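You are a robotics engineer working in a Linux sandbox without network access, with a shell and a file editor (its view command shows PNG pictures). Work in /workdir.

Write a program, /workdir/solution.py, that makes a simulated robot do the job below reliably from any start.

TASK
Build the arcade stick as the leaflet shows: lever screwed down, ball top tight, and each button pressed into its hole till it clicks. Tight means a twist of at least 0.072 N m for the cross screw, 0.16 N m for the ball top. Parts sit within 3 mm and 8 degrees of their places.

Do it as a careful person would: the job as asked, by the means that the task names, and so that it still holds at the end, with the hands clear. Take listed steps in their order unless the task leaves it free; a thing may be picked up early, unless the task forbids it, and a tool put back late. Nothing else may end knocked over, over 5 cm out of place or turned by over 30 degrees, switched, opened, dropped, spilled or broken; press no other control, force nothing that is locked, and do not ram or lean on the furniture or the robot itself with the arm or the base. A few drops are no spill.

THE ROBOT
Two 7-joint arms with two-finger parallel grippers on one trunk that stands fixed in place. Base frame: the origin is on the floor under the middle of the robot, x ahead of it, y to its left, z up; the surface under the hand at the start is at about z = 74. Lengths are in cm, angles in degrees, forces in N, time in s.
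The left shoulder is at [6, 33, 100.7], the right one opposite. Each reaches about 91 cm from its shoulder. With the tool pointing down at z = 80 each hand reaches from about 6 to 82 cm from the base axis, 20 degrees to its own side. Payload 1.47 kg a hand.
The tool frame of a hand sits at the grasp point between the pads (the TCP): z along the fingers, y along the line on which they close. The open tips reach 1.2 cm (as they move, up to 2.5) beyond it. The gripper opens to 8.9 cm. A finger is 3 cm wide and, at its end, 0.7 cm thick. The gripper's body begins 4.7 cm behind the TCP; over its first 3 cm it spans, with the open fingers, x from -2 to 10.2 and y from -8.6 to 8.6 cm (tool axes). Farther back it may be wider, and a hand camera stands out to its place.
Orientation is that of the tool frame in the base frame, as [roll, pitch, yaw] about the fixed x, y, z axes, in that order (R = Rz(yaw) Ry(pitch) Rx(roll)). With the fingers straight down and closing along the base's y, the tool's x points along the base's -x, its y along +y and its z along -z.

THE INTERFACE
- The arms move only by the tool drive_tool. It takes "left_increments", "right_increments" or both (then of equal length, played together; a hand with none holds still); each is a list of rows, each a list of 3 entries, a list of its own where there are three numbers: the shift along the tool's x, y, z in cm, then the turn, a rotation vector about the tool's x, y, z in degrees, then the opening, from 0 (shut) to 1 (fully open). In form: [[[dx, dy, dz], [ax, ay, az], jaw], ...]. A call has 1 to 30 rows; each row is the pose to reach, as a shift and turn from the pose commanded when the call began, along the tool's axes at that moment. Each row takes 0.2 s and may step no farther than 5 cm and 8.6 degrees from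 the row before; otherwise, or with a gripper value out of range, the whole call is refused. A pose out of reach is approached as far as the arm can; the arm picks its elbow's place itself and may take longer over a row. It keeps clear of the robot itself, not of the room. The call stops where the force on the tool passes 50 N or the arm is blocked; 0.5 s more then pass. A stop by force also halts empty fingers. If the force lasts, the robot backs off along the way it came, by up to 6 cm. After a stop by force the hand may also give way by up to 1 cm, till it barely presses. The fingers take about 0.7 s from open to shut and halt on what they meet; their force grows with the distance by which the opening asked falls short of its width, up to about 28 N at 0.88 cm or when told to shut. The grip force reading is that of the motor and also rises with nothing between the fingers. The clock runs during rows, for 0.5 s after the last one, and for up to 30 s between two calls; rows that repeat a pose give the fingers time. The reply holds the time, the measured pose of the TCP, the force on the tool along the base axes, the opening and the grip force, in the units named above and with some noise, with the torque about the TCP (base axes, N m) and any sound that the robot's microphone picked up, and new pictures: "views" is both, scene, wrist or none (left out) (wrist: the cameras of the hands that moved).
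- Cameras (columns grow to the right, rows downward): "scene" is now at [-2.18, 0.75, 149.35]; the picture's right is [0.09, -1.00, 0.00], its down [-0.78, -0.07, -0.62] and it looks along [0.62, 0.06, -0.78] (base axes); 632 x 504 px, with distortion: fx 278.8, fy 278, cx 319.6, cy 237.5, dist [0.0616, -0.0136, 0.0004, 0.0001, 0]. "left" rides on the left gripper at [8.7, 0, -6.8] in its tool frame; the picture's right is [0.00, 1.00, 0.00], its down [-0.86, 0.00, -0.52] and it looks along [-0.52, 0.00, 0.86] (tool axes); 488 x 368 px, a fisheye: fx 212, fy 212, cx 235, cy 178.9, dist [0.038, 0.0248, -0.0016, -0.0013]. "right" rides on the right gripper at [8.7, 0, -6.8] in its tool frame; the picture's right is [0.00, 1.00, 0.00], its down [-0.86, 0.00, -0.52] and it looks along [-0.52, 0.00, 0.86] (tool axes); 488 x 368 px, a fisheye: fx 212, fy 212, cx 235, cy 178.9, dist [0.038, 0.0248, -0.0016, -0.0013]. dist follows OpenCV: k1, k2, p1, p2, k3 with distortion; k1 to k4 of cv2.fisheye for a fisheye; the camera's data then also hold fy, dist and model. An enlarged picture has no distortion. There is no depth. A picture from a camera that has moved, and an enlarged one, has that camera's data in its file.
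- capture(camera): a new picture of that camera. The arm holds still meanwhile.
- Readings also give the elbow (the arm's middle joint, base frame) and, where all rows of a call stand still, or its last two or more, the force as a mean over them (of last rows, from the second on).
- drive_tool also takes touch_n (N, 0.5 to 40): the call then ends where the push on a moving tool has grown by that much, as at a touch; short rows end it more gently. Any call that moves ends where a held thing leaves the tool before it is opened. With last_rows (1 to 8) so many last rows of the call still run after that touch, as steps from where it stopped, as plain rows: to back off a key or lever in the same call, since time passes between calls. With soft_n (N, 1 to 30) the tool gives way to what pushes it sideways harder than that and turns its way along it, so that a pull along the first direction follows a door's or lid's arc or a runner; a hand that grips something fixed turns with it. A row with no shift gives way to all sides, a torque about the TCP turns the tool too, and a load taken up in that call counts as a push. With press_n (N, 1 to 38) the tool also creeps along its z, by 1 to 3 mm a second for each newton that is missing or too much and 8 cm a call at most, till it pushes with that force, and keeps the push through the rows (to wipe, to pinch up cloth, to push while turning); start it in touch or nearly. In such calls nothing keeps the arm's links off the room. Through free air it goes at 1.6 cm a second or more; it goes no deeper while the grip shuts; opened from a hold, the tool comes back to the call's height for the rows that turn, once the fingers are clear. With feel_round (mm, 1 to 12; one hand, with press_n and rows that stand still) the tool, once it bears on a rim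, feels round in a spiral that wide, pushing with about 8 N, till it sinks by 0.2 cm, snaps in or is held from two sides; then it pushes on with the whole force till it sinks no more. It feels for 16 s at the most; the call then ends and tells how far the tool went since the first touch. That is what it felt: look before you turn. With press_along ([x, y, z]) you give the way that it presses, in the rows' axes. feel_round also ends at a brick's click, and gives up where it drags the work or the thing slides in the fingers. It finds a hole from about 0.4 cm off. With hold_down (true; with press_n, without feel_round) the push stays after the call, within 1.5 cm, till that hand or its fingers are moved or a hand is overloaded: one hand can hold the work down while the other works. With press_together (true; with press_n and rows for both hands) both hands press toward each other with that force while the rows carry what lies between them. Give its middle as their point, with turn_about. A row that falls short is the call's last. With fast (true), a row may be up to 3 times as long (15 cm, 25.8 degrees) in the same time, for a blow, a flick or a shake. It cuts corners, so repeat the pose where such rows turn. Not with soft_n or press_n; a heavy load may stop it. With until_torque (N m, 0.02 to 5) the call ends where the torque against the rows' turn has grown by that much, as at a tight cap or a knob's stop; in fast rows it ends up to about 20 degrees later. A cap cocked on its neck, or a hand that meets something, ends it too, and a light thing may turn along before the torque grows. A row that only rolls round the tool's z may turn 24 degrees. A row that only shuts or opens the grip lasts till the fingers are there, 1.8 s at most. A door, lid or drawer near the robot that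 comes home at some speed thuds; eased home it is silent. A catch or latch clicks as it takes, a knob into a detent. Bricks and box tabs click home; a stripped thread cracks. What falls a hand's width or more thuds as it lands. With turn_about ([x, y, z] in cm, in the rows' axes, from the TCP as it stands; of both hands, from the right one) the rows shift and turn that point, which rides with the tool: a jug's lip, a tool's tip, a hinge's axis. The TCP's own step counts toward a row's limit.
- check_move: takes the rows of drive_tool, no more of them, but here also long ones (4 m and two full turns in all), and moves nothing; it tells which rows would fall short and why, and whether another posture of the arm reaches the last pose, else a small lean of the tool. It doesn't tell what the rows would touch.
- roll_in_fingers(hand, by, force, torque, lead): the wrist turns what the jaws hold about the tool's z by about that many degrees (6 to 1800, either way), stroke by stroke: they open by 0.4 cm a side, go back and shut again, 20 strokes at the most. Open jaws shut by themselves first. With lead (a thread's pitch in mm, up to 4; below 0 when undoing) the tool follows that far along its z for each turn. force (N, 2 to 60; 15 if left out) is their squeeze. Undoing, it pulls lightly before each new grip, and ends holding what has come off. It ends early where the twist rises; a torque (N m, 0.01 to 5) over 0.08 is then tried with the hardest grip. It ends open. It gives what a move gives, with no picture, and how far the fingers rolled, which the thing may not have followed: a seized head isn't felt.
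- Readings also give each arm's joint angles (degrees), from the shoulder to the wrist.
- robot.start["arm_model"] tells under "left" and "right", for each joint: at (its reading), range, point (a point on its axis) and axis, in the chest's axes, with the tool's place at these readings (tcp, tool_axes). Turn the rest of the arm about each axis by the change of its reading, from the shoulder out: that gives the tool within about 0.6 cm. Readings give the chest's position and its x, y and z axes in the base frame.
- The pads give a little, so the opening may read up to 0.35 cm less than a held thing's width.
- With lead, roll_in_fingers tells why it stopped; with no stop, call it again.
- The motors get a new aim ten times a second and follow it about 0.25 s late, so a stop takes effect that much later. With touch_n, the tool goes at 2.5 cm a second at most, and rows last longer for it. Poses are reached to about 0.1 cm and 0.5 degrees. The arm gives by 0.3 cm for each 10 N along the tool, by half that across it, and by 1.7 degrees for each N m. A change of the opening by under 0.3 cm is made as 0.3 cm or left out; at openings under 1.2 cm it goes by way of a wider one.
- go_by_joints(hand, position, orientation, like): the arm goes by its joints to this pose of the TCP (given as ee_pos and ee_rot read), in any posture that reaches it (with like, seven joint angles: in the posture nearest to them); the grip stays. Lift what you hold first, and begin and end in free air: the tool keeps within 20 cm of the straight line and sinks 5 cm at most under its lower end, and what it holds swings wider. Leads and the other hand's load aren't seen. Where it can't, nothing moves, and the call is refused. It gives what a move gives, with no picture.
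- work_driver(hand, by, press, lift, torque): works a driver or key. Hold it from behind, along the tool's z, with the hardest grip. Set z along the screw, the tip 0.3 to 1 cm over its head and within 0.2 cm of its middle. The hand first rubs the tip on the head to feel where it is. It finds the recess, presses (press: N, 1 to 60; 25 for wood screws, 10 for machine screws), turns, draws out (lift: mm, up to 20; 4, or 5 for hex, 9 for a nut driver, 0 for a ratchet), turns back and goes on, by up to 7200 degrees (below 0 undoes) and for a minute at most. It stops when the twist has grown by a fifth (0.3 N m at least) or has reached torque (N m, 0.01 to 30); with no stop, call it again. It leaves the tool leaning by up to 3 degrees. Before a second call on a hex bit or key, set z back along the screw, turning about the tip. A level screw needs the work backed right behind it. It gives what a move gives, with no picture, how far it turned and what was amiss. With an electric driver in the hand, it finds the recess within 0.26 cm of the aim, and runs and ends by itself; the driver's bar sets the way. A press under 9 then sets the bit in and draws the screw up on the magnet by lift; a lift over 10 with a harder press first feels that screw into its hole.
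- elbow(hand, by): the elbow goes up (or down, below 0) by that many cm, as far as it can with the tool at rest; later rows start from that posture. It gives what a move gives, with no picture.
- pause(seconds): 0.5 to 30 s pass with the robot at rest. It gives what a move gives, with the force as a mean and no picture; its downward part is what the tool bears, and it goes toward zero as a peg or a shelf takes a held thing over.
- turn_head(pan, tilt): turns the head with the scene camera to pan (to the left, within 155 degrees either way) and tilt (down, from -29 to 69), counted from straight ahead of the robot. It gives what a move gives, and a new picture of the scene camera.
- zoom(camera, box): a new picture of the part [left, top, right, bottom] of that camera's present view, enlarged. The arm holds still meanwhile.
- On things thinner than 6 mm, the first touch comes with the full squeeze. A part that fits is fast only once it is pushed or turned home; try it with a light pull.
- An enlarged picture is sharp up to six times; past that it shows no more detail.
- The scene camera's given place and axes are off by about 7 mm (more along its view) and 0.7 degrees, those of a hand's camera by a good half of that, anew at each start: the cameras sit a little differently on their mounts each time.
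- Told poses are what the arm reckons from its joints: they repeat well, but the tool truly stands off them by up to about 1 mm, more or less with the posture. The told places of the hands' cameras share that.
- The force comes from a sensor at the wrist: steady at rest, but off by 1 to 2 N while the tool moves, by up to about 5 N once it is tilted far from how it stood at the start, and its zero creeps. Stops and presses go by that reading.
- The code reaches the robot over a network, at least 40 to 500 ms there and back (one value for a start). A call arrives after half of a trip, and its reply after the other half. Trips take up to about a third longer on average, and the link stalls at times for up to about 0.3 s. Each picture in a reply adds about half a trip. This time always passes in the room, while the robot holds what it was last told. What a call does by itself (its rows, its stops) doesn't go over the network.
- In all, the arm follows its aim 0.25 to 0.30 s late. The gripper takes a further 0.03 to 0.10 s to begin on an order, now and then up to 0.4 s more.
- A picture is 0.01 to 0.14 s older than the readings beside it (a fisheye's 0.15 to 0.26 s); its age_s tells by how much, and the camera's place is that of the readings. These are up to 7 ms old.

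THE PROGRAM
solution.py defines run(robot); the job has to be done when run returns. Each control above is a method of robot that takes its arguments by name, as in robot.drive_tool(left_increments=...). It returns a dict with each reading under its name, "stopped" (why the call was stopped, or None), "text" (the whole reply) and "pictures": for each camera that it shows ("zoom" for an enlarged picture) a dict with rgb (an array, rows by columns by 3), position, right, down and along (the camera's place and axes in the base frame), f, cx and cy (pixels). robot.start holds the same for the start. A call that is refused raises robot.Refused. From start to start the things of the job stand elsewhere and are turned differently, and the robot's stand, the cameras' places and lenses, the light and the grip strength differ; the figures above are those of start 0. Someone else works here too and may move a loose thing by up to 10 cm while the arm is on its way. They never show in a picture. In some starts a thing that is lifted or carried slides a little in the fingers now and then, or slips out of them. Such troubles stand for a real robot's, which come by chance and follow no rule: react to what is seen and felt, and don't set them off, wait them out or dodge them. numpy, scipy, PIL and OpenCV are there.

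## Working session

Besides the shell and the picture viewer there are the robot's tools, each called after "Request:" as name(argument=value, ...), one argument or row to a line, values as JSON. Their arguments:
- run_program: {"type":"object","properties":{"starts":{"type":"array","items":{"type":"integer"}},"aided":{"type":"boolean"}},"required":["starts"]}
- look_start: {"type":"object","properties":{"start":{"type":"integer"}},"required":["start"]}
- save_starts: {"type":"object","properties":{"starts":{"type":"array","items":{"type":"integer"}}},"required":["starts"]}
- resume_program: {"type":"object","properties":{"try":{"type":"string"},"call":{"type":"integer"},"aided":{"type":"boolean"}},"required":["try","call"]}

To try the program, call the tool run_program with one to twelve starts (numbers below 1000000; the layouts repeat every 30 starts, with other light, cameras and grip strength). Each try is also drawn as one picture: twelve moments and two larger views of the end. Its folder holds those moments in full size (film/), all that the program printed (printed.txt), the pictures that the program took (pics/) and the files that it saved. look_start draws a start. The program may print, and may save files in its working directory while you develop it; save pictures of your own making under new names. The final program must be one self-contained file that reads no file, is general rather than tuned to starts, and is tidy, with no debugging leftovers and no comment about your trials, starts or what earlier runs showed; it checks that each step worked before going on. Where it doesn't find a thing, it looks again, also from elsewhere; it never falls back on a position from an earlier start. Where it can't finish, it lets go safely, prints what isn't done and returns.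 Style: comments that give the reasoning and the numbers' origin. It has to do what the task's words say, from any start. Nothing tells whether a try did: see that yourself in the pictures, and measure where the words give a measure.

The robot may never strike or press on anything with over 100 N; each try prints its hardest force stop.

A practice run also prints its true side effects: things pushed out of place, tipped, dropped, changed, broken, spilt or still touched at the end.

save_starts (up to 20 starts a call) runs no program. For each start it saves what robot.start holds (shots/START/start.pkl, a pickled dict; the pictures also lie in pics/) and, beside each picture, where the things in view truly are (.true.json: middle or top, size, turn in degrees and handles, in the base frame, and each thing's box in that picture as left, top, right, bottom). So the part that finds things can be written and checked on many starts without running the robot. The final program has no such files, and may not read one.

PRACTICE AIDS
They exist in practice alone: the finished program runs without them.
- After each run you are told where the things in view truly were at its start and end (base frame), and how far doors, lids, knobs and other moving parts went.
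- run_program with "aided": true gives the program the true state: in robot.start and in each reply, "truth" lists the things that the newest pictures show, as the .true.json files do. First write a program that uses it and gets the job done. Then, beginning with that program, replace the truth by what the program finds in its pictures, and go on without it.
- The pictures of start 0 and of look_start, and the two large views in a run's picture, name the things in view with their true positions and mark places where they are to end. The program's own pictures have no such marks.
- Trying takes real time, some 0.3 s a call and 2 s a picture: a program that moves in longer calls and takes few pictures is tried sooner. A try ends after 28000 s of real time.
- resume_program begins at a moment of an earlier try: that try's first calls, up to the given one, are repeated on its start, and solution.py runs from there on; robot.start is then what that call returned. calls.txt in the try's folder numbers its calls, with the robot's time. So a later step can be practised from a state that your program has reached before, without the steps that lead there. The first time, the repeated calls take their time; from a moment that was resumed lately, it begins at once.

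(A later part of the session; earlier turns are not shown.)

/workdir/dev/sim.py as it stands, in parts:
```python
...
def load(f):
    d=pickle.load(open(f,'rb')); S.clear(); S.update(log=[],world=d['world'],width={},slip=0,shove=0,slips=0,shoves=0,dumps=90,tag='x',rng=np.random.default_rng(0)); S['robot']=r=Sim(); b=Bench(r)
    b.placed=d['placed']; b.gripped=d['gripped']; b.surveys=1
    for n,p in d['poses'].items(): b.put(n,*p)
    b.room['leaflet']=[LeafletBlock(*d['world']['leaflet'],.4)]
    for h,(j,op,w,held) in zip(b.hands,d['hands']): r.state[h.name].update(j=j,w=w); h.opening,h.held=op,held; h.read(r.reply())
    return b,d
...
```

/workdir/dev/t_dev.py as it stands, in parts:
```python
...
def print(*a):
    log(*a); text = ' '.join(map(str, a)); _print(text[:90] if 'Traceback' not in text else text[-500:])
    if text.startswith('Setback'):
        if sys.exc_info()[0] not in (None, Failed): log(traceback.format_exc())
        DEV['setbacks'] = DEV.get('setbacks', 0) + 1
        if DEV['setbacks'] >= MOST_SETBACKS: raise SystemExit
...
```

Request:
run_program(
  starts=[225,226,227,228,229,230,231,232,233,234,237,239],
)

```text
start 225: the program ran to its end; ended at 1929 s after 1133 calls; force stops 0; side effects: none; picture: runs/043_start225/film.png
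truly, at the start (base frame, cm): arcade stick case middle [69.2, -3.9, 76.6], turned 91.0 degrees; joystick lever middle [48.3, 10.8, 77.7], turned 94.0 degrees; dust washer middle [74.8, 26.7, 76.9], turned -94.0 degrees; cross screw middle [56.7, 14.4, 74.4], turned -152.0 degrees; ball top middle [74.8, 38.1, 75.6], turned 139.0 degrees; pink push button middle [45.5, -0.8, 75.6], turned -108.0 degrees; white push button middle [64.2, -30.5, 75.6], turned -67.0 degrees; green push button middle [73.9, -41.7, 75.6], turned 17.0 degrees; blue push button middle [49.9, -12.5, 75.6], turned 145.0 degrees; red push button middle [45.5, -46.0, 75.6], turned 65.0 degrees; grey push button middle [37.7, -21.7, 75.6], turned -153.0 degrees; orange push button middle [55.0, 2.3, 75.6], turned -115.0 degrees; yellow push button middle [39.5, -27.4, 75.6], turned -38.0 degrees; electric cross screwdriver middle [54.2, 31.5, 89.9], turned -108.0 degrees; way bar (green end pushed in: it drives in; red: o middle [53.8, 31.7, 84.8], slid to 0.5 (shut -0.5, open 0.5); electric cross screwdriver shaft middle [54.3, 31.5, 79.5], turned to -0.0 degrees (shut 0.0, open 360.0)
truly, at the end (base frame, cm): arcade stick case middle [53.7, 0.5, 76.6], turned 75.0 degrees; joystick lever middle [51.6, -7.3, 79.9], turned 75.0 degrees; dust washer middle [51.5, -7.2, 80.0], turned -88.0 degrees; ball top middle [51.6, -7.3, 84.3], turned 133.0 degrees; pink push button middle [58.8, 9.1, 78.4], turned -29.0 degrees; white push button middle [48.2, 5.0, 78.4], turned -14.0 degrees; green push button middle [54.7, 10.6, 78.4], turned 62.0 degrees; blue push button middle [57.8, 0.6, 78.4], turned 130.0 degrees; red push button middle [53.7, 2.3, 78.4], turned -110.0 degrees; grey push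 button middle [49.4, 9.4, 78.4], turned -139.0 degrees; orange push button middle [57.7, 5.0, 78.4], turned -141.0 degrees; yellow push button middle [53.6, 6.5, 78.4], turned 15.0 degrees; electric cross screwdriver middle [54.3, 31.6, 89.9], turned -108.0 degrees; way bar (green end pushed in: it drives in; red: o middle [53.8, 31.7, 84.9], slid to 0.5 (shut -0.5, open 0.5); electric cross screwdriver shaft middle [54.2, 31.6, 79.5], turned to -4699.0 degrees (shut 0.0, open 360.0); tool block middle [54.2, 31.6, 77.5], turned -108.0 degrees
truly, parts that move: way bar (green end pushed in: it drives in; red: o slides from -5 (shut) to 5 (open) mm: 5 at the start, 5 to 5 on the way, 5 at the end; electric cross screwdriver shaft turns from 0 (shut) to 360 (open) degrees: -0 at the start, -4699 to -0 on the way, -4699 at the end
Setback: the orange is not where it was.
Setback: the red has slipped out of the fingers.
The arcade stick is built.

start 226: the program ran to its end; ended at 1196 s after 809 calls; force stops 0; side effects: none; picture: runs/043_start226/film.png
truly, at the start (base frame, cm): arcade stick case middle [62.5, -2.0, 76.6], turned -90.0 degrees; joystick lever middle [55.4, 19.1, 77.7], turned -178.0 degrees; dust washer middle [81.9, 23.8, 76.9], turned -53.0 degrees; ball top middle [72.7, 39.1, 75.7], turned 21.0 degrees; pink push button middle [62.0, -24.6, 75.6], turned -2.0 degrees; white push button middle [66.4, -34.4, 75.6], turned 131.0 degrees; green push button middle [42.8, 0.1, 75.6], turned -41.0 degrees; blue push button middle [46.6, 10.5, 75.6], turned 169.0 degrees; red push button middle [75.5, -31.2, 75.6], turned -147.0 degrees; grey push button middle [42.3, -18.9, 75.6], turned -45.0 degrees; orange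 push button middle [76.7, 4.0, 75.6], turned -12.0 degrees; yellow push button middle [46.7, -33.0, 75.6], turned 73.0 degrees; electric cross screwdriver middle [56.8, 35.9, 89.9], turned -117.0 degrees; way bar (green end pushed in: it drives in; red: o middle [56.4, 36.1, 84.8], slid to 0.5 (shut -0.5, open 0.5); electric cross screwdriver shaft middle [56.9, 35.8, 79.5], turned to -0.0 degrees (shut 0.0, open 360.0); tool block middle [56.9, 35.8, 77.5], turned -117.0 degrees
truly, at the end (base frame, cm): arcade stick case middle [60.5, -1.5, 76.6], turned -88.0 degrees; joystick lever middle [60.3, 6.5, 79.9], turned -88.0 degrees; dust washer middle [81.9, 23.8, 76.9], turned -53.0 degrees; cross screw middle [63.7, 6.7, 79.5], turned 159.0 degrees; cross screw middle [63.0, 15.1, 74.3], turned -37.0 degrees; ball top middle [72.7, 39.1, 75.7], turned 21.0 degrees; pink push button middle [62.0, -24.6, 75.6], turned -2.0 degrees; white push button middle [66.4, -34.4, 75.6], turned 131.0 degrees; green push button middle [42.8, 0.1, 75.6], turned -41.0 degrees; blue push button middle [36.1, -9.1, 75.6], turned 145.0 degrees; red push button middle [75.5, -31.2, 75.6], turned -147.0 degrees; grey push button middle [42.3, -18.9, 75.6], turned -45.0 degrees; orange push button middle [76.7, 4.0, 75.6], turned -12.0 degrees; yellow push button middle [46.7, -33.0, 75.6], turned 73.0 degrees; electric cross screwdriver middle [56.8, 35.9, 89.9], turned -117.0 degrees; way bar (green end pushed in: it drives in; red: o middle [56.4, 36.1, 84.8], slid to 0.5 (shut -0.5, open 0.5)
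truly, parts that move: way bar (green end pushed in: it drives in; red: o slides from -5 (shut) to 5 (open) mm: 5 at the start, 5 to 5 on the way, 5 at the end; electric cross screwdriver shaft turns from 0 (shut) to 360 (open) degrees: -0 at the start, -0 to -0 on the way, -0 at the end
Setback: neither hand can get at the second screw.
Setback: neither hand can get at the second screw.
Setback: neither hand can get at the second screw.
Setback: neither hand can get at the second screw.
Setback: neither hand can get at the second screw.
Setback: neither hand can get at the second screw.
Not done: set the second screw in; drive the first screw; drive the second screw; put the driver back; put the washer on; screw the ball top on; set the white button in; press the white button home; set the grey button in; press the grey button home; set the red button in; press the red button home; set the yellow button in; press the yellow button home; set the green button in; press the green button home; set the blue button in; press the blue button home; set the orange button in; press the orange button home; set the pink button in; press the pink button home.

start 227: the program ran to its end; ended at 1347 s after 788 calls; force stops 0; side effects: none; picture: runs/043_start227/film.png
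truly, at the start (base frame, cm): arcade stick case middle [67.5, 13.0, 76.6], turned -90.0 degrees; joystick lever middle [50.9, 24.9, 77.7], turned 64.0 degrees; dust washer middle [75.0, 40.9, 76.9], turned -90.0 degrees; ball top middle [81.5, 44.5, 75.7], turned -99.0 degrees; pink push button middle [52.1, -8.8, 75.6], turned -73.0 degrees; white push button middle [53.6, -26.6, 75.6], turned 180.0 degrees; green push button middle [49.7, -2.6, 75.6], turned 158.0 degrees; blue push button middle [66.8, -26.2, 75.6], turned -164.0 degrees; red push button middle [69.4, -19.4, 75.6], turned 130.0 degrees; grey push button middle [81.6, 0.5, 75.6], turned 46.0 degrees; orange push button middle [76.2, -17.3, 75.6], turned -34.0 degrees; yellow push button middle [60.3, -7.0, 75.6], turned 85.0 degrees; electric cross screwdriver middle [65.3, 38.0, 89.9], turned -116.0 degrees; way bar (green end pushed in: it drives in; red: o middle [64.9, 38.2, 84.8], slid to 0.5 (shut -0.5, open 0.5); electric cross screwdriver shaft middle [65.4, 37.9, 79.5], turned to -0.0 degrees (shut 0.0, open 360.0); tool block middle [65.4, 37.9, 77.5], turned -116.0 degrees
truly, at the end (base frame, cm): arcade stick case middle [62.7, 13.8, 76.6], turned -85.0 degrees; joystick lever middle [62.1, 21.9, 79.9], turned 95.0 degrees; dust washer middle [62.1, 21.9, 80.0], turned -82.0 degrees; cross screw middle [65.4, 22.1, 79.0], turned 71.0 degrees; ball top middle [62.1, 21.9, 84.3], turned -142.0 degrees; pink push button middle [60.8, 3.9, 78.4], turned -64.0 degrees; white push button middle [69.3, 11.4, 78.4], turned -165.0 degrees; green push button middle [65.2, 4.0, 78.4], turned 165.0 degrees; blue push button middle [58.8, 12.2, 78.4], turned -161.0 degrees; red push button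 middle [63.2, 12.0, 78.4], turned 152.0 degrees; grey push button middle [69.7, 6.9, 78.4], turned -24.0 degrees; orange push button middle [60.4, 8.1, 78.4], turned 6.0 degrees; yellow push button middle [64.8, 8.1, 78.4], turned 76.0 degrees; electric cross screwdriver middle [65.6, 38.0, 89.9], turned -115.0 degrees
truly, parts that move: way bar (green end pushed in: it drives in; red: o slides from -5 (shut) to 5 (open) mm: 5 at the start, 5 to 5 on the way, 5 at the end; electric cross screwdriver shaft turns from 0 (shut) to 360 (open) degrees: -0 at the start, -4732.7 to -0 on the way, -4732.7 at the end
The arcade stick is built.

start 228: the program ran to its end; ended at 1480 s after 888 calls; force stops 0; side effects: none; picture: runs/043_start228/film.png
truly, at the start (base frame, cm): arcade stick case middle [61.5, 9.2, 76.6], turned -88.0 degrees; joystick lever middle [42.4, 12.3, 77.7], turned 5.0 degrees; dust washer middle [67.5, 38.2, 76.9], turned -83.0 degrees; ball top middle [76.1, 40.5, 75.7], turned -164.0 degrees; pink push button middle [72.3, -17.9, 75.6], turned 82.0 degrees; white push button middle [55.0, -14.0, 75.6], turned -80.0 degrees; green push button middle [55.4, -33.7, 75.6], turned -33.0 degrees; blue push button middle [60.9, -10.6, 75.6], turned 75.0 degrees; red push button middle [71.7, -28.4, 75.6], turned 121.0 degrees; grey push button middle [59.3, -21.3, 75.6], turned 9.0 degrees; orange push button middle [79.2, -22.9, 75.6], turned 66.0 degrees; yellow push button middle [75.0, -0.3, 75.6], turned 99.0 degrees; electric cross screwdriver middle [44.1, 36.0, 89.9], turned -63.0 degrees; way bar (green end pushed in: it drives in; red: o middle [43.7, 35.7, 84.8], slid to 0.5 (shut -0.5, open 0.5);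 electric cross screwdriver shaft middle [44.1, 36.0, 79.5], turned to -0.0 degrees (shut 0.0, open 360.0); tool block middle [44.2, 36.0, 77.5], turned -63.0 degrees
truly, at the end (base frame, cm): arcade stick case middle [60.4, 9.5, 76.6], turned -87.0 degrees; joystick lever middle [60.0, 17.6, 79.9], turned 94.0 degrees; dust washer middle [60.0, 17.6, 80.0], turned -62.0 degrees; cross screw middle [63.4, 17.7, 79.0], turned 67.0 degrees; ball top middle [60.0, 17.6, 84.3], turned -168.0 degrees; pink push button middle [58.1, -0.3, 78.4], turned 117.0 degrees; white push button middle [66.9, 6.8, 78.4], turned -62.0 degrees; green push button middle [62.5, -0.4, 78.4], turned 46.0 degrees; blue push button middle [56.4, 8.0, 78.4], turned 107.0 degrees; red push button middle [60.9, 7.7, 78.4], turned 145.0 degrees; grey push button middle [67.2, 2.3, 78.4], turned 63.0 degrees; orange push button middle [57.9, 3.9, 78.4], turned 105.0 degrees; yellow push button middle [62.3, 3.8, 78.4], turned 88.0 degrees; electric cross screwdriver middle [44.3, 36.3, 89.9], turned -63.0 degrees; way bar (green end pushed in: it drives in; red: o middle [43.8, 36.0, 84.9], slid to 0.5 (shut -0.5, open 0.5); electric cross screwdriver shaft middle [44.1, 36.1, 79.5], turned to -4790.7 degrees (shut 0.0, open 360.0)
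truly, parts that move: way bar (green end pushed in: it drives in; red: o slides from -5 (shut) to 5 (open) mm: 5 at the start, 5 to 5 on the way, 5 at the end; electric cross screwdriver shaft turns from 0 (shut) to 360 (open) degrees: -0 at the start, -4790.7 to -0 on the way, -4790.7 at the end
Setback: the left arm would come down on something.
The arcade stick is built.

start 229: the program ran to its end; ended at 1272 s after 806 calls; force stops 0; side effects: none; picture: runs/043_start229/film.png
truly, at the start (base frame, cm): arcade stick case middle [52.3, 1.4, 76.6], turned -4.0 degrees; joystick lever middle [47.5, 23.2, 77.7], turned -131.0 degrees; dust washer middle [73.4, 23.7, 76.9], turned -93.0 degrees; ball top middle [58.3, 24.0, 75.7], turned -116.0 degrees; pink push button middle [42.1, -24.4, 75.6], turned 55.0 degrees; white push button middle [48.6, -21.2, 75.6], turned 164.0 degrees; green push button middle [57.3, -24.6, 75.6], turned -113.0 degrees; blue push button middle [61.4, -13.2, 75.6], turned 32.0 degrees; red push button middle [65.2, -21.3, 75.6], turned 89.0 degrees; grey push button middle [61.5, -30.5, 75.6], turned -75.0 degrees; orange push button middle [78.5, -32.6, 75.6], turned -156.0 degrees; yellow push button middle [68.1, -15.3, 75.6], turned 45.0 degrees; electric cross screwdriver middle [58.4, 35.0, 89.9], turned -99.0 degrees; way bar (green end pushed in: it drives in; red: o middle [58.0, 35.1, 84.8], slid to 0.5 (shut -0.5, open 0.5); electric cross screwdriver shaft middle [58.5, 35.0, 79.5], turned to -0.0 degrees (shut 0.0, open 360.0); tool block middle [58.5, 35.0, 77.5], turned -99.0 degrees
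truly, at the end (base frame, cm): arcade stick case middle [52.3, 1.4, 76.6], turned -4.0 degrees; joystick lever middle [44.2, 2.1, 79.9], turned 176.0 degrees; dust washer middle [44.2, 2.1, 80.0], turned -98.0 degrees; ball top middle [44.2, 2.1, 84.3], turned -111.0 degrees; pink push button middle [61.7, -2.0, 78.4], turned 69.0 degrees; white push button middle [55.8, 7.6, 78.4], turned -166.0 degrees; green push button middle [62.4, 2.3, 78.4], turned -103.0 degrees; blue push button middle [53.2, -2.6, 78.4], turned 42.0 degrees; red push button middle [54.1, 1.7, 78.4], turned 115.0 degrees; grey push button middle [60.3, 7.3, 78.4], turned -51.0 degrees; orange push button middle [57.5, -1.7, 78.4], turned -98.0 degrees; yellow push button middle [58.2, 2.6, 78.4], turned 67.0 degrees; electric cross screwdriver middle [58.6, 34.9, 89.9], turned -100.0 degrees; way bar (green end pushed in: it drives in; red: o middle [58.0, 35.0, 84.9], slid to 0.5 (shut -0.5, open 0.5); electric cross screwdriver shaft middle [58.4, 35.0, 79.5], turned to -4656.5 degrees (shut 0.0, open 360.0); tool block middle [58.4, 35.1, 77.5], turned -99.0 degrees
truly, parts that move: way bar (green end pushed in: it drives in; red: o slides from -5 (shut) to 5 (open) mm: 5 at the start, 5 to 5 on the way, 5 at the end; electric cross screwdriver shaft turns from 0 (shut) to 360 (open) degrees: -0 at the start, -4656.5 to -0 on the way, -4656.5 at the end
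Setback: the red is not where it was.
The arcade stick is built.

start 230: the program ran to its end; ended at 1176 s after 660 calls; force stops 0; side effects: none; picture: runs/043_start230/film.png
truly, at the start (base frame, cm): arcade stick case middle [50.1, 5.2, 76.6], turned 7.0 degrees; joystick lever middle [56.3, 20.9, 77.7], turned 89.0 degrees; dust washer middle [74.9, 32.6, 76.9], turned -81.0 degrees; ball top middle [71.2, 17.7, 75.7], turned 38.0 degrees; pink push button middle [70.3, -25.0, 75.6], turned 18.0 degrees; white push button middle [75.8, -16.9, 75.6], turned -176.0 degrees; green push button middle [49.5, -42.5, 75.6], turned -180.0 degrees; blue push button middle [47.8, -25.6, 75.6], turned -71.0 degrees; red push button middle [54.0, -30.0, 75.6], turned -132.0 degrees; grey push button middle [46.7, -33.0, 75.6], turned -163.0 degrees; orange push button middle [62.9, -12.1, 75.6], turned -136.0 degrees; yellow push button middle [68.1, -31.2, 75.6], turned 164.0 degrees; electric cross screwdriver middle [54.0, 32.5, 89.9], turned -65.0 degrees; way bar (green end pushed in: it drives in; red: o middle [53.5, 32.3, 84.8], slid to 0.5 (shut -0.5, open 0.5); electric cross screwdriver shaft middle [54.0, 32.5, 79.5], turned to -0.0 degrees (shut 0.0, open 360.0); tool block middle [54.1, 32.5, 77.5], turned -65.0 degrees
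truly, at the end (base frame, cm): arcade stick case middle [50.0, 5.2, 76.6], turned 7.0 degrees; joystick lever middle [42.0, 4.3, 79.9], turned 7.0 degrees; dust washer middle [42.0, 4.3, 80.0], turned -87.0 degrees; ball top middle [42.0, 4.3, 84.3], turned 21.0 degrees; pink push button middle [59.9, 3.6, 78.4], turned 53.0 degrees; white push button middle [52.2, 11.9, 78.4], turned -152.0 degrees; green push button middle [59.8, 8.0, 78.4], turned -128.0 degrees; blue push button middle [51.7, 1.4, 78.4], turned -4.0 degrees; red push button middle [51.8, 5.8, 78.4], turned -96.0 degrees; grey push button middle [56.7, 12.5, 78.4], turned -126.0 degrees; orange push button middle [55.8, 3.1, 78.4], turned -85.0 degrees; yellow push button middle [55.6, 7.5, 78.4], turned -144.0 degrees; electric cross screwdriver middle [54.1, 32.6, 89.9], turned -65.0 degrees; way bar (green end pushed in: it drives in; red: o middle [53.6, 32.4, 84.9], slid to 0.5 (shut -0.5, open 0.5); electric cross screwdriver shaft middle [54.0, 32.5, 79.5], turned to -4682.2 degrees (shut 0.0, open 360.0); tool block middle [54.0, 32.5, 77.5], turned -65.0 degrees
truly, parts that move: way bar (green end pushed in: it drives in; red: o slides from -5 (shut) to 5 (open) mm: 5 at the start, 5 to 5 on the way, 5 at the end; electric cross screwdriver shaft turns from 0 (shut) to 360 (open) degrees: -0 at the start, -4682.2 to -0 on the way, -4682.2 at the end
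The arcade stick is built.

start 231: the program ran to its end; ended at 1803 s after 1157 calls; force stops 0; side effects: none; picture: runs/043_start231/film.png
truly, at the start (base frame, cm): arcade stick case middle [61.3, -1.7, 76.6], turned -88.0 degrees; joystick lever middle [82.1, 38.5, 77.7], turned -122.0 degrees; dust washer middle [70.1, 24.2, 76.9], turned -78.0 degrees; ball top middle [65.5, 34.7, 75.6], turned 81.0 degrees; pink push button middle [65.9, -22.5, 75.6], turned -178.0 degrees; white push button middle [45.1, -35.9, 75.6], turned 41.0 degrees; green push button middle [63.0, -35.2, 75.6], turned 26.0 degrees; blue push button middle [75.0, -9.2, 75.6], turned -71.0 degrees; red push button middle [52.0, -29.4, 75.6], turned -135.0 degrees; grey push button middle [73.3, -20.1, 75.6], turned -45.0 degrees; orange push button middle [46.0, -10.3, 75.6], turned -150.0 degrees; yellow push button middle [75.9, -1.4, 75.6], turned 5.0 degrees; electric cross screwdriver middle [56.3, 30.0, 89.9], turned -57.0 degrees; way bar (green end pushed in: it drives in; red: o middle [56.0, 29.8, 84.8], slid to 0.5 (shut -0.5, open 0.5); electric cross screwdriver shaft middle [56.4, 30.1, 79.5], turned to -0.0 degrees (shut 0.0, open 360.0); tool block middle [56.4, 30.1, 77.5], turned -57.0 degrees
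truly, at the end (base frame, cm): arcade stick case middle [61.3, -1.7, 76.6], turned -88.0 degrees; joystick lever middle [61.1, 6.4, 79.9], turned -88.0 degrees; dust washer middle [61.1, 6.4, 80.0], turned -92.0 degrees; cross screw middle [57.7, 6.3, 79.0], turned 45.0 degrees; cross screw middle [64.5, 6.5, 79.0], turned 23.0 degrees; ball top middle [61.1, 6.4, 84.3], turned -178.0 degrees; pink push button middle [58.8, -11.4, 78.4], turned -168.0 degrees; white push button middle [67.8, -4.5, 78.4], turned 50.0 degrees; green push button middle [63.2, -11.7, 78.4], turned 104.0 degrees; blue push button middle [57.3, -3.0, 78.4], turned 100.0 degrees; red push button middle [61.7, -3.5, 78.4], turned -103.0 degrees; grey push button middle [67.9, -9.0, 78.4], turned -12.0 degrees; orange push button middle [58.6, -7.2, 78.4], turned -139.0 degrees; yellow push button middle [63.0, -7.5, 78.4], turned 53.0 degrees; electric cross screwdriver middle [56.5, 30.1, 89.9], turned -57.0 degrees; way bar (green end pushed in: it drives in; red: o middle [56.0, 29.8, 84.9], slid to 0.5 (shut -0.5, open 0.5)
truly, parts that move: way bar (green end pushed in: it drives in; red: o slides from -5 (shut) to 5 (open) mm: 5 at the start, 5 to 5 on the way, 5 at the end; electric cross screwdriver shaft turns from 0 (shut) to 360 (open) degrees: -0 at the start, -4756.5 to -0 on the way, -4756.5 at the end
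Setback: the lever is not where it was.
Setback: the ball cannot be carried to its place.
Setback: the blue has slipped out of the fingers.
The arcade stick is built.

start 232: the program ran to its end; ended at 1384 s after 779 calls; force stops 0; side effects: none; picture: runs/043_start232/film.png
truly, at the start (base frame, cm): arcade stick case middle [59.5, 6.6, 76.6], turned -178.0 degrees; joystick lever middle [64.3, 21.5, 77.7], turned -75.0 degrees; dust washer middle [74.6, 28.9, 76.9], turned -89.0 degrees; ball top middle [73.4, 44.0, 75.7], turned 44.0 degrees; pink push button middle [65.2, -40.4, 75.6], turned -71.0 degrees; white push button middle [61.8, -29.2, 75.6], turned -38.0 degrees; green push button middle [60.5, -10.9, 75.6], turned -127.0 degrees; blue push button middle [69.0, -7.4, 75.6], turned 5.0 degrees; red push button middle [77.9, -33.0, 75.6], turned 73.0 degrees; grey push button middle [41.6, -4.8, 75.6], turned -180.0 degrees; orange push button middle [83.9, -27.6, 75.6], turned 159.0 degrees; yellow push button middle [64.1, -22.0, 75.6], turned -179.0 degrees; electric cross screwdriver middle [56.6, 35.9, 89.9], turned -82.0 degrees; way bar (green end pushed in: it drives in; red: o middle [56.2, 35.8, 84.8], slid to 0.5 (shut -0.5, open 0.5); electric cross screwdriver shaft middle [56.7, 35.9, 79.5], turned to -0.0 degrees (shut 0.0, open 360.0); tool block middle [56.7, 35.9, 77.5], turned -82.0 degrees
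truly, at the end (base frame, cm): arcade stick case middle [53.5, 7.6, 76.6], turned -179.0 degrees; joystick lever middle [61.6, 7.6, 79.9], turned -178.0 degrees; dust washer middle [61.6, 7.6, 80.0], turned -103.0 degrees; cross screw middle [61.5, 11.0, 79.0], turned 150.0 degrees; cross screw middle [61.6, 4.2, 79.0], turned 22.0 degrees; ball top middle [61.6, 7.6, 84.3], turned 5.0 degrees; pink push button middle [43.8, 10.2, 78.4], turned -30.0 degrees; white push button middle [50.6, 1.1, 78.4], turned -7.0 degrees; green push button middle [43.5, 5.8, 78.4], turned -128.0 degrees; blue push button middle [52.2, 11.5, 78.4], turned 37.0 degrees; red push button middle [51.7, 7.1, 78.4], turned 121.0 degrees; grey push button middle [46.1, 1.0, 78.4], turned 130.0 degrees; orange push button middle [48.0, 10.3, 78.4], turned -126.0 degrees; yellow push button middle [47.7, 5.9, 78.4], turned -160.0 degrees; electric cross screwdriver middle [56.8, 35.8, 89.9], turned -82.0 degrees; way bar (green end pushed in: it drives in; red: o middle [56.3, 35.8, 84.9], slid to 0.5 (shut -0.5, open 0.5)
truly, parts that move: way bar (green end pushed in: it drives in; red: o slides from -5 (shut) to 5 (open) mm: 5 at the start, 5 to 5 on the way, 5 at the end; electric cross screwdriver shaft turns from 0 (shut) to 360 (open) degrees: -0 at the start, -4597.8 to -0 on the way, -4597.8 at the end
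The arcade stick is built.

start 233: the program ran to its end; ended at 1334 s after 808 calls; force stops 0; side effects: none; picture: runs/043_start233/film.png
truly, at the start (base frame, cm): arcade stick case middle [49.8, -0.6, 76.6], turned 6.0 degrees; joystick lever middle [53.9, 23.3, 77.7], turned -74.0 degrees; dust washer middle [69.0, 25.5, 76.9], turned -89.0 degrees; ball top middle [71.8, 37.2, 75.7], turned -142.0 degrees; pink push button middle [58.0, -16.3, 75.6], turned -59.0 degrees; white push button middle [87.7, -28.7, 75.6], turned -152.0 degrees; green push button middle [60.0, -24.6, 75.6], turned 21.0 degrees; blue push button middle [52.3, -27.9, 75.6], turned 0.0 degrees; red push button middle [72.5, -8.2, 75.6], turned 125.0 degrees; grey push button middle [64.4, -15.1, 75.6], turned 132.0 degrees; orange push button middle [71.8, 4.1, 75.6], turned 163.0 degrees; yellow push button middle [46.2, -31.0, 75.6], turned 97.0 degrees; electric cross screwdriver middle [59.0, 35.8, 89.9], turned -67.0 degrees; way bar (green end pushed in: it drives in; red: o middle [58.5, 35.6, 84.8], slid to 0.5 (shut -0.5, open 0.5); electric cross screwdriver shaft middle [59.0, 35.8, 79.5], turned to -0.0 degrees (shut 0.0, open 360.0); tool block middle [59.0, 35.8, 77.5], turned -67.0 degrees
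truly, at the end (base frame, cm): arcade stick case middle [49.8, -0.6, 76.6], turned 6.0 degrees; joystick lever middle [41.8, -1.3, 79.9], turned -174.0 degrees; dust washer middle [41.7, -1.3, 80.0], turned -98.0 degrees; ball top middle [41.8, -1.3, 84.3], turned -56.0 degrees; pink push button middle [59.7, -2.3, 78.4], turned -37.0 degrees; white push button middle [52.1, 6.1, 78.4], turned 123.0 degrees; green push button middle [59.6, 2.1, 78.4], turned 44.0 degrees; blue push button middle [51.4, -4.4, 78.4], turned 81.0 degrees; red push button middle [51.6, 0.0, 78.4], turned 135.0 degrees; grey push button middle [56.6, 6.6, 78.4], turned 153.0 degrees; orange push button middle [55.5, -2.8, 78.4], turned 151.0 degrees; yellow push button middle [55.4, 1.7, 78.4], turned 150.0 degrees; electric cross screwdriver middle [59.3, 35.6, 89.9], turned -67.0 degrees; way bar (green end pushed in: it drives in; red: o middle [58.7, 35.5, 84.9], slid to 0.5 (shut -0.5, open 0.5); electric cross screwdriver shaft middle [59.0, 35.7, 79.5], turned to -4562.4 degrees (shut 0.0, open 360.0); tool block middle [58.9, 35.8, 77.5], turned -67.0 degrees
truly, parts that move: way bar (green end pushed in: it drives in; red: o slides from -5 (shut) to 5 (open) mm: 5 at the start, 5 to 5 on the way, 5 at the end; electric cross screwdriver shaft turns from 0 (shut) to 360 (open) degrees: -0 at the start, -4562.4 to -0 on the way, -4562.4 at the end
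The arcade stick is built.

start 234: the program ran to its end; ended at 1673 s after 888 calls; force stops 2, the hardest at 61 N; side effects: none; picture: runs/043_start234/film.png
truly, at the start (base frame, cm): arcade stick case middle [59.9, 7.9, 76.6], turned 84.0 degrees; joystick lever middle [60.1, 35.6, 77.7], turned -69.0 degrees; dust washer middle [70.0, 35.9, 76.9], turned -90.0 degrees; ball top middle [76.1, 35.9, 75.7], turned 104.0 degrees; pink push button middle [81.8, -24.0, 75.6], turned -63.0 degrees; white push button middle [50.3, -12.4, 75.6], turned 101.0 degrees; green push button middle [55.2, -34.3, 75.6], turned 69.0 degrees; blue push button middle [57.9, -20.6, 75.6], turned 43.0 degrees; red push button middle [46.9, -29.2, 75.6], turned -175.0 degrees; grey push button middle [43.2, -14.1, 75.6], turned 92.0 degrees; orange push button middle [63.7, -13.3, 75.6], turned 115.0 degrees; yellow push button middle [70.1, -17.8, 75.6], turned -49.0 degrees; electric cross screwdriver middle [45.8, 41.3, 89.9], turned -101.0 degrees; way bar (green end pushed in: it drives in; red: o middle [45.4, 41.4, 84.8], slid to 0.5 (shut -0.5, open 0.5); electric cross screwdriver shaft middle [45.9, 41.3, 79.5], turned to -0.0 degrees (shut 0.0, open 360.0); tool block middle [45.9, 41.3, 77.5], turned -101.0 degrees
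truly, at the end (base frame, cm): arcade stick case middle [59.0, 8.4, 76.6], turned 80.0 degrees; joystick lever middle [57.6, 0.5, 79.9], turned -99.0 degrees; dust washer middle [57.6, 0.5, 80.0], turned -84.0 degrees; cross screw middle [60.9, -0.1, 79.0], turned 75.0 degrees; ball top middle [57.6, 0.5, 84.3], turned 72.0 degrees; pink push button middle [63.4, 17.4, 78.4], turned -23.0 degrees; white push button middle [53.2, 12.5, 78.4], turned 119.0 degrees; green push button middle [59.1, 18.6, 78.4], turned 113.0 degrees; blue push button middle [63.2, 9.0, 78.4], turned -28.0 degrees; red push button middle [58.9, 10.3, 78.4], turned -136.0 degrees; grey push button middle [54.0, 16.9, 78.4], turned 54.0 degrees; orange push button middle [62.7, 13.3, 78.4], turned 135.0 degrees; yellow push button middle [58.4, 14.4, 78.4], turned 63.0 degrees; electric cross screwdriver middle [46.0, 41.4, 89.9], turned -101.0 degrees; way bar (green end pushed in: it drives in; red: o middle [45.4, 41.5, 84.9], slid to 0.5 (shut -0.5, open 0.5); electric cross screwdriver shaft middle [45.8, 41.3, 79.5], turned to -4739.1 degrees (shut 0.0, open 360.0)
truly, parts that move: way bar (green end pushed in: it drives in; red: o slides from -5 (shut) to 5 (open) mm: 5 at the start, 5 to 5 on the way, 5 at the end; electric cross screwdriver shaft turns from 0 (shut) to 360 (open) degrees: -0 at the start, -4739.1 to -0 on the way, -4739.1 at the end
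Setback: the lever is not where it was.
The arcade stick is built.

start 237: the program ran to its end; ended at 2308 s after 1255 calls; force stops 0; side effects: none; picture: runs/043_start237/film.png
truly, at the start (base frame, cm): arcade stick case middle [53.7, 1.2, 76.6], turned -15.0 degrees; joystick lever middle [86.0, 31.2, 77.7], turned -26.0 degrees; dust washer middle [64.7, 24.9, 76.9], turned -87.0 degrees; ball top middle [69.2, 40.9, 75.7], turned -14.0 degrees; pink push button middle [74.4, -26.2, 75.6], turned 52.0 degrees; white push button middle [62.2, -27.4, 75.6], turned -73.0 degrees; green push button middle [63.5, -20.7, 75.6], turned -108.0 degrees; blue push button middle [46.9, -15.9, 75.6], turned -102.0 degrees; red push button middle [74.5, 0.5, 75.6], turned 157.0 degrees; grey push button middle [71.0, -15.5, 75.6], turned 119.0 degrees; orange push button middle [74.2, 17.8, 75.6], turned 37.0 degrees; yellow push button middle [54.5, -16.9, 75.6], turned 175.0 degrees; electric cross screwdriver middle [47.1, 30.6, 89.9], turned -117.0 degrees; way bar (green end pushed in: it drives in; red: o middle [46.7, 30.8, 84.8], slid to 0.5 (shut -0.5, open 0.5); electric cross screwdriver shaft middle [47.2, 30.6, 79.5], turned to -0.0 degrees (shut 0.0, open 360.0); tool block middle [47.2, 30.6, 77.5], turned -117.0 degrees
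truly, at the end (base frame, cm): arcade stick case middle [53.7, 1.2, 76.6], turned -15.0 degrees; joystick lever middle [46.0, 3.4, 79.9], turned -16.0 degrees; dust washer middle [64.7, 24.9, 76.9], turned -87.0 degrees; cross screw middle [48.9, 6.2, 79.7], turned -92.0 degrees; ball top middle [64.2, 41.5, 75.6], turned 111.0 degrees; pink push button middle [74.4, -26.2, 75.6], turned 52.0 degrees; white push button middle [62.2, -27.4, 75.6], turned -73.0 degrees; green push button middle [63.5, -20.7, 75.6], turned -108.0 degrees; blue push button middle [46.9, -15.9, 75.6], turned -102.0 degrees; red push button middle [74.5, 0.5, 75.6], turned 157.0 degrees; grey push button middle [71.0, -15.5, 75.6], turned 119.0 degrees; orange push button middle [74.2, 17.8, 75.6], turned 37.0 degrees; yellow push button middle [54.5, -16.9, 75.6], turned 175.0 degrees; electric cross screwdriver middle [47.1, 30.6, 89.9], turned -117.0 degrees; way bar (green end pushed in: it drives in; red: o middle [46.7, 30.8, 84.8], slid to 0.5 (shut -0.5, open 0.5); electric cross screwdriver shaft middle [47.2, 30.6, 79.5], turned to -0.0 degrees (shut 0.0, open 360.0)
truly, parts that move: way bar (green end pushed in: it drives in; red: o slides from -5 (shut) to 5 (open) mm: 5 at the start, 5 to 5 on the way, 5 at the end; electric cross screwdriver shaft turns from 0 (shut) to 360 (open) degrees: -0 at the start, -0 to -0 on the way, -0 at the end
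Setback: the first screw has not dropped into its place.
Setback: the second screw is nowhere to be seen.
Setback: the second screw is nowhere to be seen.
Setback: the second screw is nowhere to be seen.
Setback: the second screw is nowhere to be seen.
Setback: the second screw is nowhere to be seen.
Setback: the second screw is nowhere to be seen.
Not done: set the second screw in; drive the first screw; drive the second screw; put the driver back; put the washer on; screw the ball top on; set the white button in; press the white button home; set the grey button in; press the grey button home; set the red button in; press the red button home; set the yellow button in; press the yellow button home; set the green button in; press the green button home; set the blue button in; press the blue button home; set the orange button in; press the orange button home; set the pink button in; press the pink button home.

start 239: the program ran to its end; ended at 1225 s after 726 calls; force stops 0; side effects: none; picture: runs/043_start239/film.png
truly, at the start (base frame, cm): arcade stick case middle [67.2, 10.7, 76.6], turned 0.0 degrees; joystick lever middle [62.5, 25.6, 77.7], turned -60.0 degrees; dust washer middle [71.8, 32.1, 76.9], turned -92.0 degrees; ball top middle [70.4, 40.5, 75.7], turned -93.0 degrees; pink push button middle [70.6, -19.6, 75.6], turned -97.0 degrees; white push button middle [66.9, -34.7, 75.6], turned -137.0 degrees; green push button middle [77.9, -23.5, 75.6], turned 32.0 degrees; blue push button middle [59.8, -26.0, 75.6], turned -31.0 degrees; red push button middle [52.1, -18.7, 75.6], turned 11.0 degrees; grey push button middle [43.3, -20.1, 75.6], turned 126.0 degrees; orange push button middle [46.7, -2.9, 75.6], turned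 -108.0 degrees; yellow push button middle [63.4, -17.8, 75.6], turned -61.0 degrees; electric cross screwdriver middle [56.4, 37.4, 89.9], turned -82.0 degrees; way bar (green end pushed in: it drives in; red: o middle [55.9, 37.3, 84.8], slid to 0.5 (shut -0.5, open 0.5); electric cross screwdriver shaft middle [56.5, 37.4, 79.5], turned to -0.0 degrees (shut 0.0, open 360.0); tool block middle [56.5, 37.4, 77.5], turned -82.0 degrees
truly, at the end (base frame, cm): arcade stick case middle [60.1, 10.9, 76.6], turned -2.0 degrees; joystick lever middle [52.0, 11.3, 79.9], turned 178.0 degrees; dust washer middle [52.0, 11.3, 80.0], turned -108.0 degrees; ball top middle [52.0, 11.3, 84.3], turned -48.0 degrees; pink push button middle [69.6, 7.8, 78.4], turned -85.0 degrees; white push button middle [63.3, 17.2, 78.4], turned -92.0 degrees; green push button middle [70.1, 12.2, 78.4], turned 45.0 degrees; blue push button middle [61.2, 6.9, 78.4], turned 28.0 degrees; red push button middle [61.9, 11.3, 78.4], turned 40.0 degrees; grey push button middle [67.8, 17.1, 78.4], turned 176.0 degrees; orange push button middle [65.4, 8.0, 78.4], turned -96.0 degrees; yellow push button middle [65.9, 12.4, 78.4], turned -39.0 degrees; electric cross screwdriver middle [56.8, 37.3, 89.9], turned -82.0 degrees; way bar (green end pushed in: it drives in; red: o middle [56.1, 37.2, 84.9], slid to 0.5 (shut -0.5, open 0.5); electric cross screwdriver shaft middle [56.5, 37.3, 79.5], turned to -4703.2 degrees (shut 0.0, open 360.0); tool block middle [56.4, 37.4, 77.5], turned -82.0 degrees
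truly, parts that move: way bar (green end pushed in: it drives in; red: o slides from -5 (shut) to 5 (open) mm: 5 at the start, 5 to 5 on the way, 5 at the end; electric cross screwdriver shaft turns from 0 (shut) to 360 (open) degrees: -0 at the start, -4703.2 to -0 on the way, -4703.2 at the end
The arcade stick is built.
```

View /workdir/runs/043_start226/film.png

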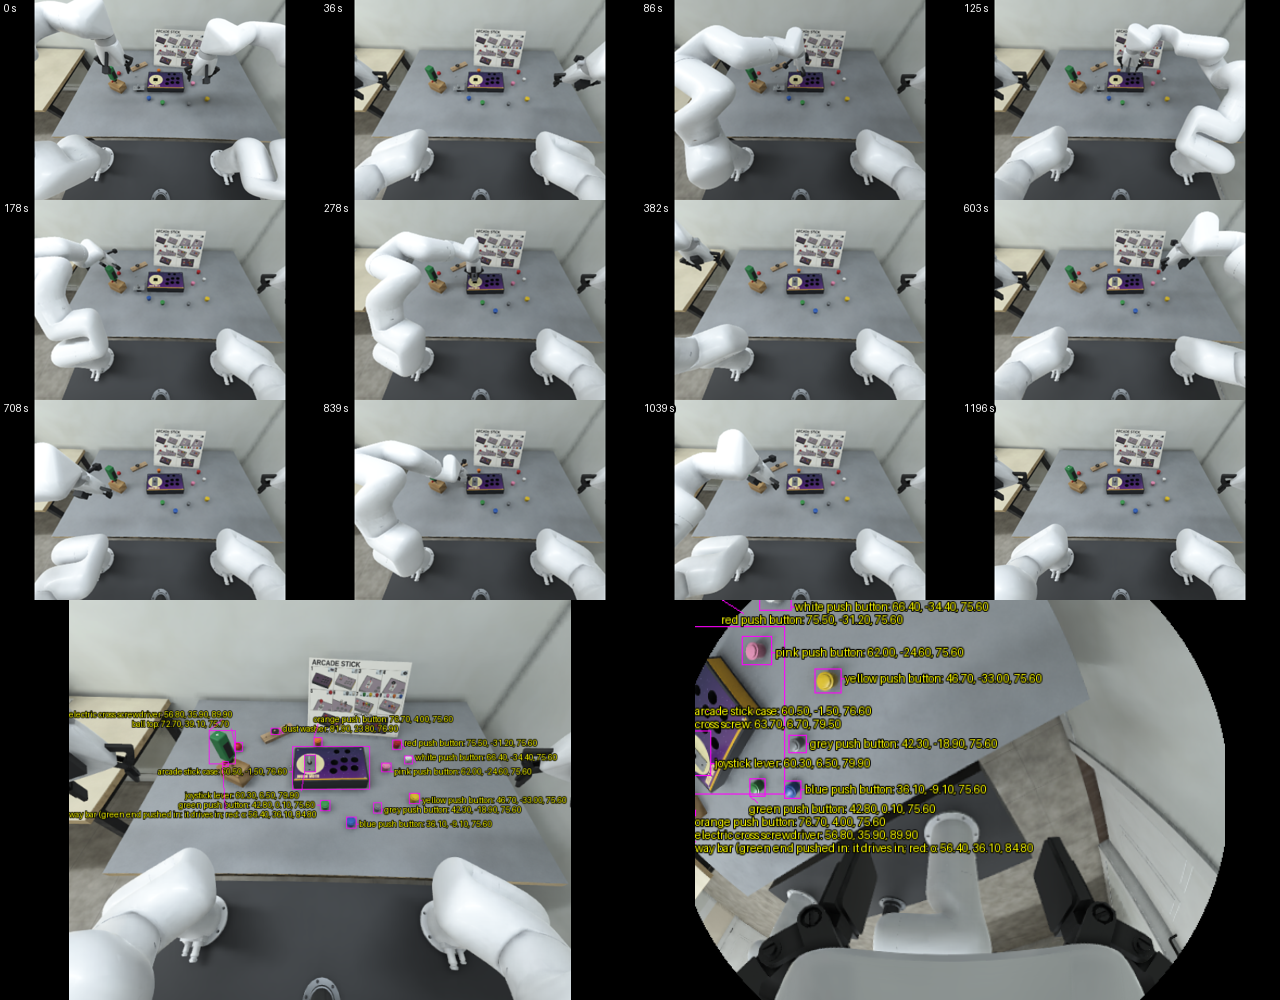

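```bash
cd /workdir/runs; grep -n -i -E "force|stop" 043_start234/calls.txt | head; ls 043_start234; ls 043_start234/pics | wc -l; ls -d *_start{16,46,76,106,136,166,196}; cd ../dev; python3 - <<'P'
import pickle
W=pickle.load(open('worlds.pkl','rb')); print(type(W), list(W)[:3] if isinstance(W,dict) else len(W)); print(W[16])
P
```

```text
calls.txt
film
film.png
pics
printed.txt
solution.py
320
024_start46
<class 'dict'> [0, 1, 2]
{'case': (array([62.5, -2. , 79.2]), array([[ 2.22044605e-16,  1.00000000e+00,  0.00000000e+00],
       [-1.00000000e+00,  2.22044605e-16,  0.00000000e+00],
       [ 0.00000000e+00,  0.00000000e+00,  1.00000000e+00]])), 'block': (array([56.8, 35.9, 74. ]), array([[-0.4539905 ,  0.89100652,  0.        ],
       [-0.89100652, -0.4539905 ,  0.        ],
       [ 0.        ,  0.        ,  1.        ]])), 'rack': (array([82.8, 22.7, 74. ]), array([[ 0.60181502,  0.79863551,  0.        ],
       [-0.79863551,  0.60181502,  0.        ],
       [ 0.        ,  0.        ,  1.        ]])), 'washer': (array([81.9, 23.8, 77. ]), array([[ 0.60181502,  0.79863551,  0.        ],
       [-0.79863551,  0.60181502,  0.        ],
       [ 0.        ,  0.        ,  1.        ]])), 'lever': (array([55.4, 19.1, 74. ]), array([[-0.99939083,  0.0348995 ,  0.        ],
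       [-0.0348995 , -0.99939083,  0.        ],
       [ 0.        ,  0.        ,  1.        ]])), 'ball': (array([72.7 , 39.1 , 75.66]), array([[ 0.93358043, -0.35836795,  0.        ],
       [ 0.35836795,  0.93358043,  0.        ],
       [ 0.        ,  0.        ,  1.        ]])), 'white': (array([ 66.4, -34.4,  74. ]), array([[-0.65605903, -0.75470958,  0.        ],
       [ 0.75470958, -0.65605903,  0.        ],
       [ 0.        ,  0.        ,  1.        ]])), 'grey': (array([ 42.3, -18.9,  74. ]), array([[ 0.70710678,  0.70710678,  0.        ],
       [-0.70710678,  0.70710678,  0.        ],
       [ 0.        ,  0.        ,  1.        ]])), 'red': (array([ 75.5, -31.2,  74. ]), array([[-0.83867057,  0.54463904,  0.        ],
       [-0.54463904, -0.83867057,  0.        ],
       [ 0.        ,  0.        ,  1.        ]])), 'yellow': (array([ 46.7, -33. ,  74. ]), array([[ 0.2923717 , -0.95630476,  0.        ],
       [ 0.95630476,  0.2923717 ,  0.        ],
       [ 0.        ,  0.        ,  1.        ]])), 'green': (array([42.8,  0.1, 74. ]), array([[ 0.75470958,  0.65605903,  0.        ],
       [-0.65605903,  0.75470958,  0.        ],
       [ 0.        ,  0.        ,  1.        ]])), 'blue': (array([46.6, 10.5, 74. ]), array([[-0.98162718, -0.190809  ,  0.        ],
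       [ 0.190809  , -0.98162718,  0.        ],
       [ 0.        ,  0.        ,  1.        ]])), 'orange': (array([76.7,  4. , 74. ]), array([[ 0.9781476 ,  0.20791169,  0.        ],
       [-0.20791169,  0.9781476 ,  0.        ],
       [ 0.        ,  0.        ,  1.        ]])), 'pink': (array([ 62. , -24.6,  74. ]), array([[ 0.99939083,  0.0348995 ,  0.        ],
       [-0.0348995 ,  0.99939083,  0.        ],
       [ 0.        ,  0.        ,  1.        ]])), 'driver': (array([56.8, 35.9, 74.6]), array([[-0.4539905 ,  0.89100652,  0.        ],
       [-0.89100652, -0.4539905 ,  0.        ],
       [ 0.        ,  0.        ,  1.        ]])), 'first screw': (array([70.5924241 , 23.86566734, 74.45      ]), array([[ 0.17298739,  0.08715574,  0.98106026],
       [-0.01513444,  0.9961947 , -0.08583165],
       [-0.98480775,  0.        ,  0.17364818]])), 'second screw': (array([62.52133681, 15.09142008, 74.45      ]), array([[-0.16692134,  0.27563736, -0.94665797],
       [-0.04786392, -0.9612617 , -0.27144981],
       [-0.98480775,  0.        ,  0.17364818]])), 'leaflet': (array([ 83.55149418, -11.61743245,  74.        ]), array([[-0.10452846,  0.9945219 ,  0.        ],
       [-0.9945219 , -0.10452846,  0.        ],
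       [ 0.        ,  0.        ,  1.        ]]))}ls: cannot access '*_start16': No such file or directory
ls: cannot access '*_start76': No such file or directory
ls: cannot access '*_start106': No such file or directory
ls: cannot access '*_start136': No such file or directory
ls: cannot access '*_start166': No such file or directory
ls: cannot access '*_start196': No such file or directory
```

```bash
cd /workdir/runs/043_start237; ls pics | grep png | tr '\n' ' ' | cut -c1-1500; echo; head -3 calls.txt; cat printed.txt | head -3; cat ../../dev/mont.py; cat pics/$(ls pics | grep json | sed -n 60p)
```

```text
000_left.png 000_right.png 000_scene.png 008_zoom.png 009_zoom.png 010_zoom.png 015_zoom.png 020_zoom.png 025_zoom.png 030_zoom.png 037_zoom.png 042_zoom.png 048_zoom.png 053_zoom.png 062_zoom.png 067_zoom.png 072_zoom.png 077_zoom.png 082_zoom.png 086_zoom.png 096_zoom.png 1002_zoom.png 1009_zoom.png 1013_zoom.png 101_zoom.png 1020_zoom.png 1024_zoom.png 1028_zoom.png 1032_zoom.png 1038_zoom.png 1039_zoom.png 1040_zoom.png 1044_zoom.png 1048_zoom.png 1052_zoom.png 1056_zoom.png 105_zoom.png 1060_zoom.png 1064_zoom.png 1068_zoom.png 1072_zoom.png 1076_zoom.png 1082_zoom.png 1086_zoom.png 1090_zoom.png 1094_zoom.png 1098_zoom.png 1102_zoom.png 1107_zoom.png 110_zoom.png 1111_zoom.png 1115_zoom.png 1121_zoom.png 1125_zoom.png 1129_zoom.png 1133_zoom.png 1137_zoom.png 1141_zoom.png 1145_zoom.png 1153_zoom.png 1157_zoom.png 115_zoom.png 1161_zoom.png 1165_zoom.png 1172_zoom.png 1176_zoom.png 1181_zoom.png 1182_zoom.png 1183_zoom.png 1187_zoom.png 1191_zoom.png 1195_zoom.png 1199_zoom.png 119_zoom.png 1203_zoom.png 1208_zoom.png 1212_zoom.png 1216_zoom.png 1220_zoom.png 1226_zoom.png 1230_zoom.png 1234_zoom.png 1238_zoom.png 1242_zoom.png 1246_zoom.png 1250_zoom.png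 1254_zoom.png 1258_zoom.png 1264_zoom.png 1269_zoom.png 1273_zoom.png 1277_zoom.png 1281_zoom.png 1285_zoom.png 1289_zoom.png 128_zoom.png 1296_zoom.png 1300_zoom.png 1307_zoom.png 1311_zoom.png 1318_zoom.png 1323_zoom.png 133_zoom.png 138_zoom.png 142_zoom.png 147_zoom.png 152_zoom.png 156_zoom.png 161_zoom.png 165_zo

1 0.3 s check_move
2 7.3 s drive_tool
3 7.9 s check_move
Setback: the first screw has not dropped into its place.
Setback: the second screw is nowhere to be seen.
Setback: the second screw is nowhere to be seen.
import sys, cv2, numpy as np
def mont(files,out,cols=3,h=None,label=True):
    ims=[cv2.imread(f) if isinstance(f,str) else f for f in files]
    H=h or max(i.shape[0] for i in ims)
    if h: ims=[cv2.resize(i,(int(i.shape[1]*H/i.shape[0]),H),interpolation=cv2.INTER_AREA if i.shape[0]>H else cv2.INTER_CUBIC) for i in ims]
    W=max(i.shape[1] for i in ims)
    rows=(len(ims)+cols-1)//cols
    M=np.zeros((rows*H,cols*W,3),np.uint8)
    for k,i in enumerate(ims):
        i=i.copy()
        if label and isinstance(files[k],str): cv2.putText(i,'/'.join(files[k].split('/')[-3::2])[-28:],(3,12),0,0.4,(0,255,255),1)
        M[k//cols*H:k//cols*H+i.shape[0],k%cols*W:k%cols*W+i.shape[1]]=i
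    cv2.imwrite(out,M)
if __name__=='__main__':
    a=sys.argv[1:]
    mont(a[3:],a[0],int(a[1]),int(a[2]) or None)
{"position": [57.01, -0.12, 98.04], "right": [0.5402, -0.8416, 0.0007], "down": [-0.8364, -0.5369, 0.1102], "along": [-0.0924, -0.06, -0.9939], "f": 1812.7, "cx": 245.9, "cy": 85.1, "age_s": 0.245}
```

```bash
cd /workdir/runs/043_start234; awk '{t=$2; if (NR>1 && t-p>9) print NR, $0, t-p; p=t}' calls.txt | head -40; grep -n -E "work_driver|roll_in" calls.txt
```

```text
104 104 180.8 s check_move 9.2
246 246 419.7 s check_move 21.9
432 432 767.2 s work_driver 26.5
446 446 807.3 s work_driver 24.7
581 581 1084.9 s roll_in_fingers 67.1
582 582 1130.6 s roll_in_fingers 45.7
432:432 767.2 s work_driver
446:446 807.3 s work_driver
581:581 1084.9 s roll_in_fingers
582:582 1130.6 s roll_in_fingers
```

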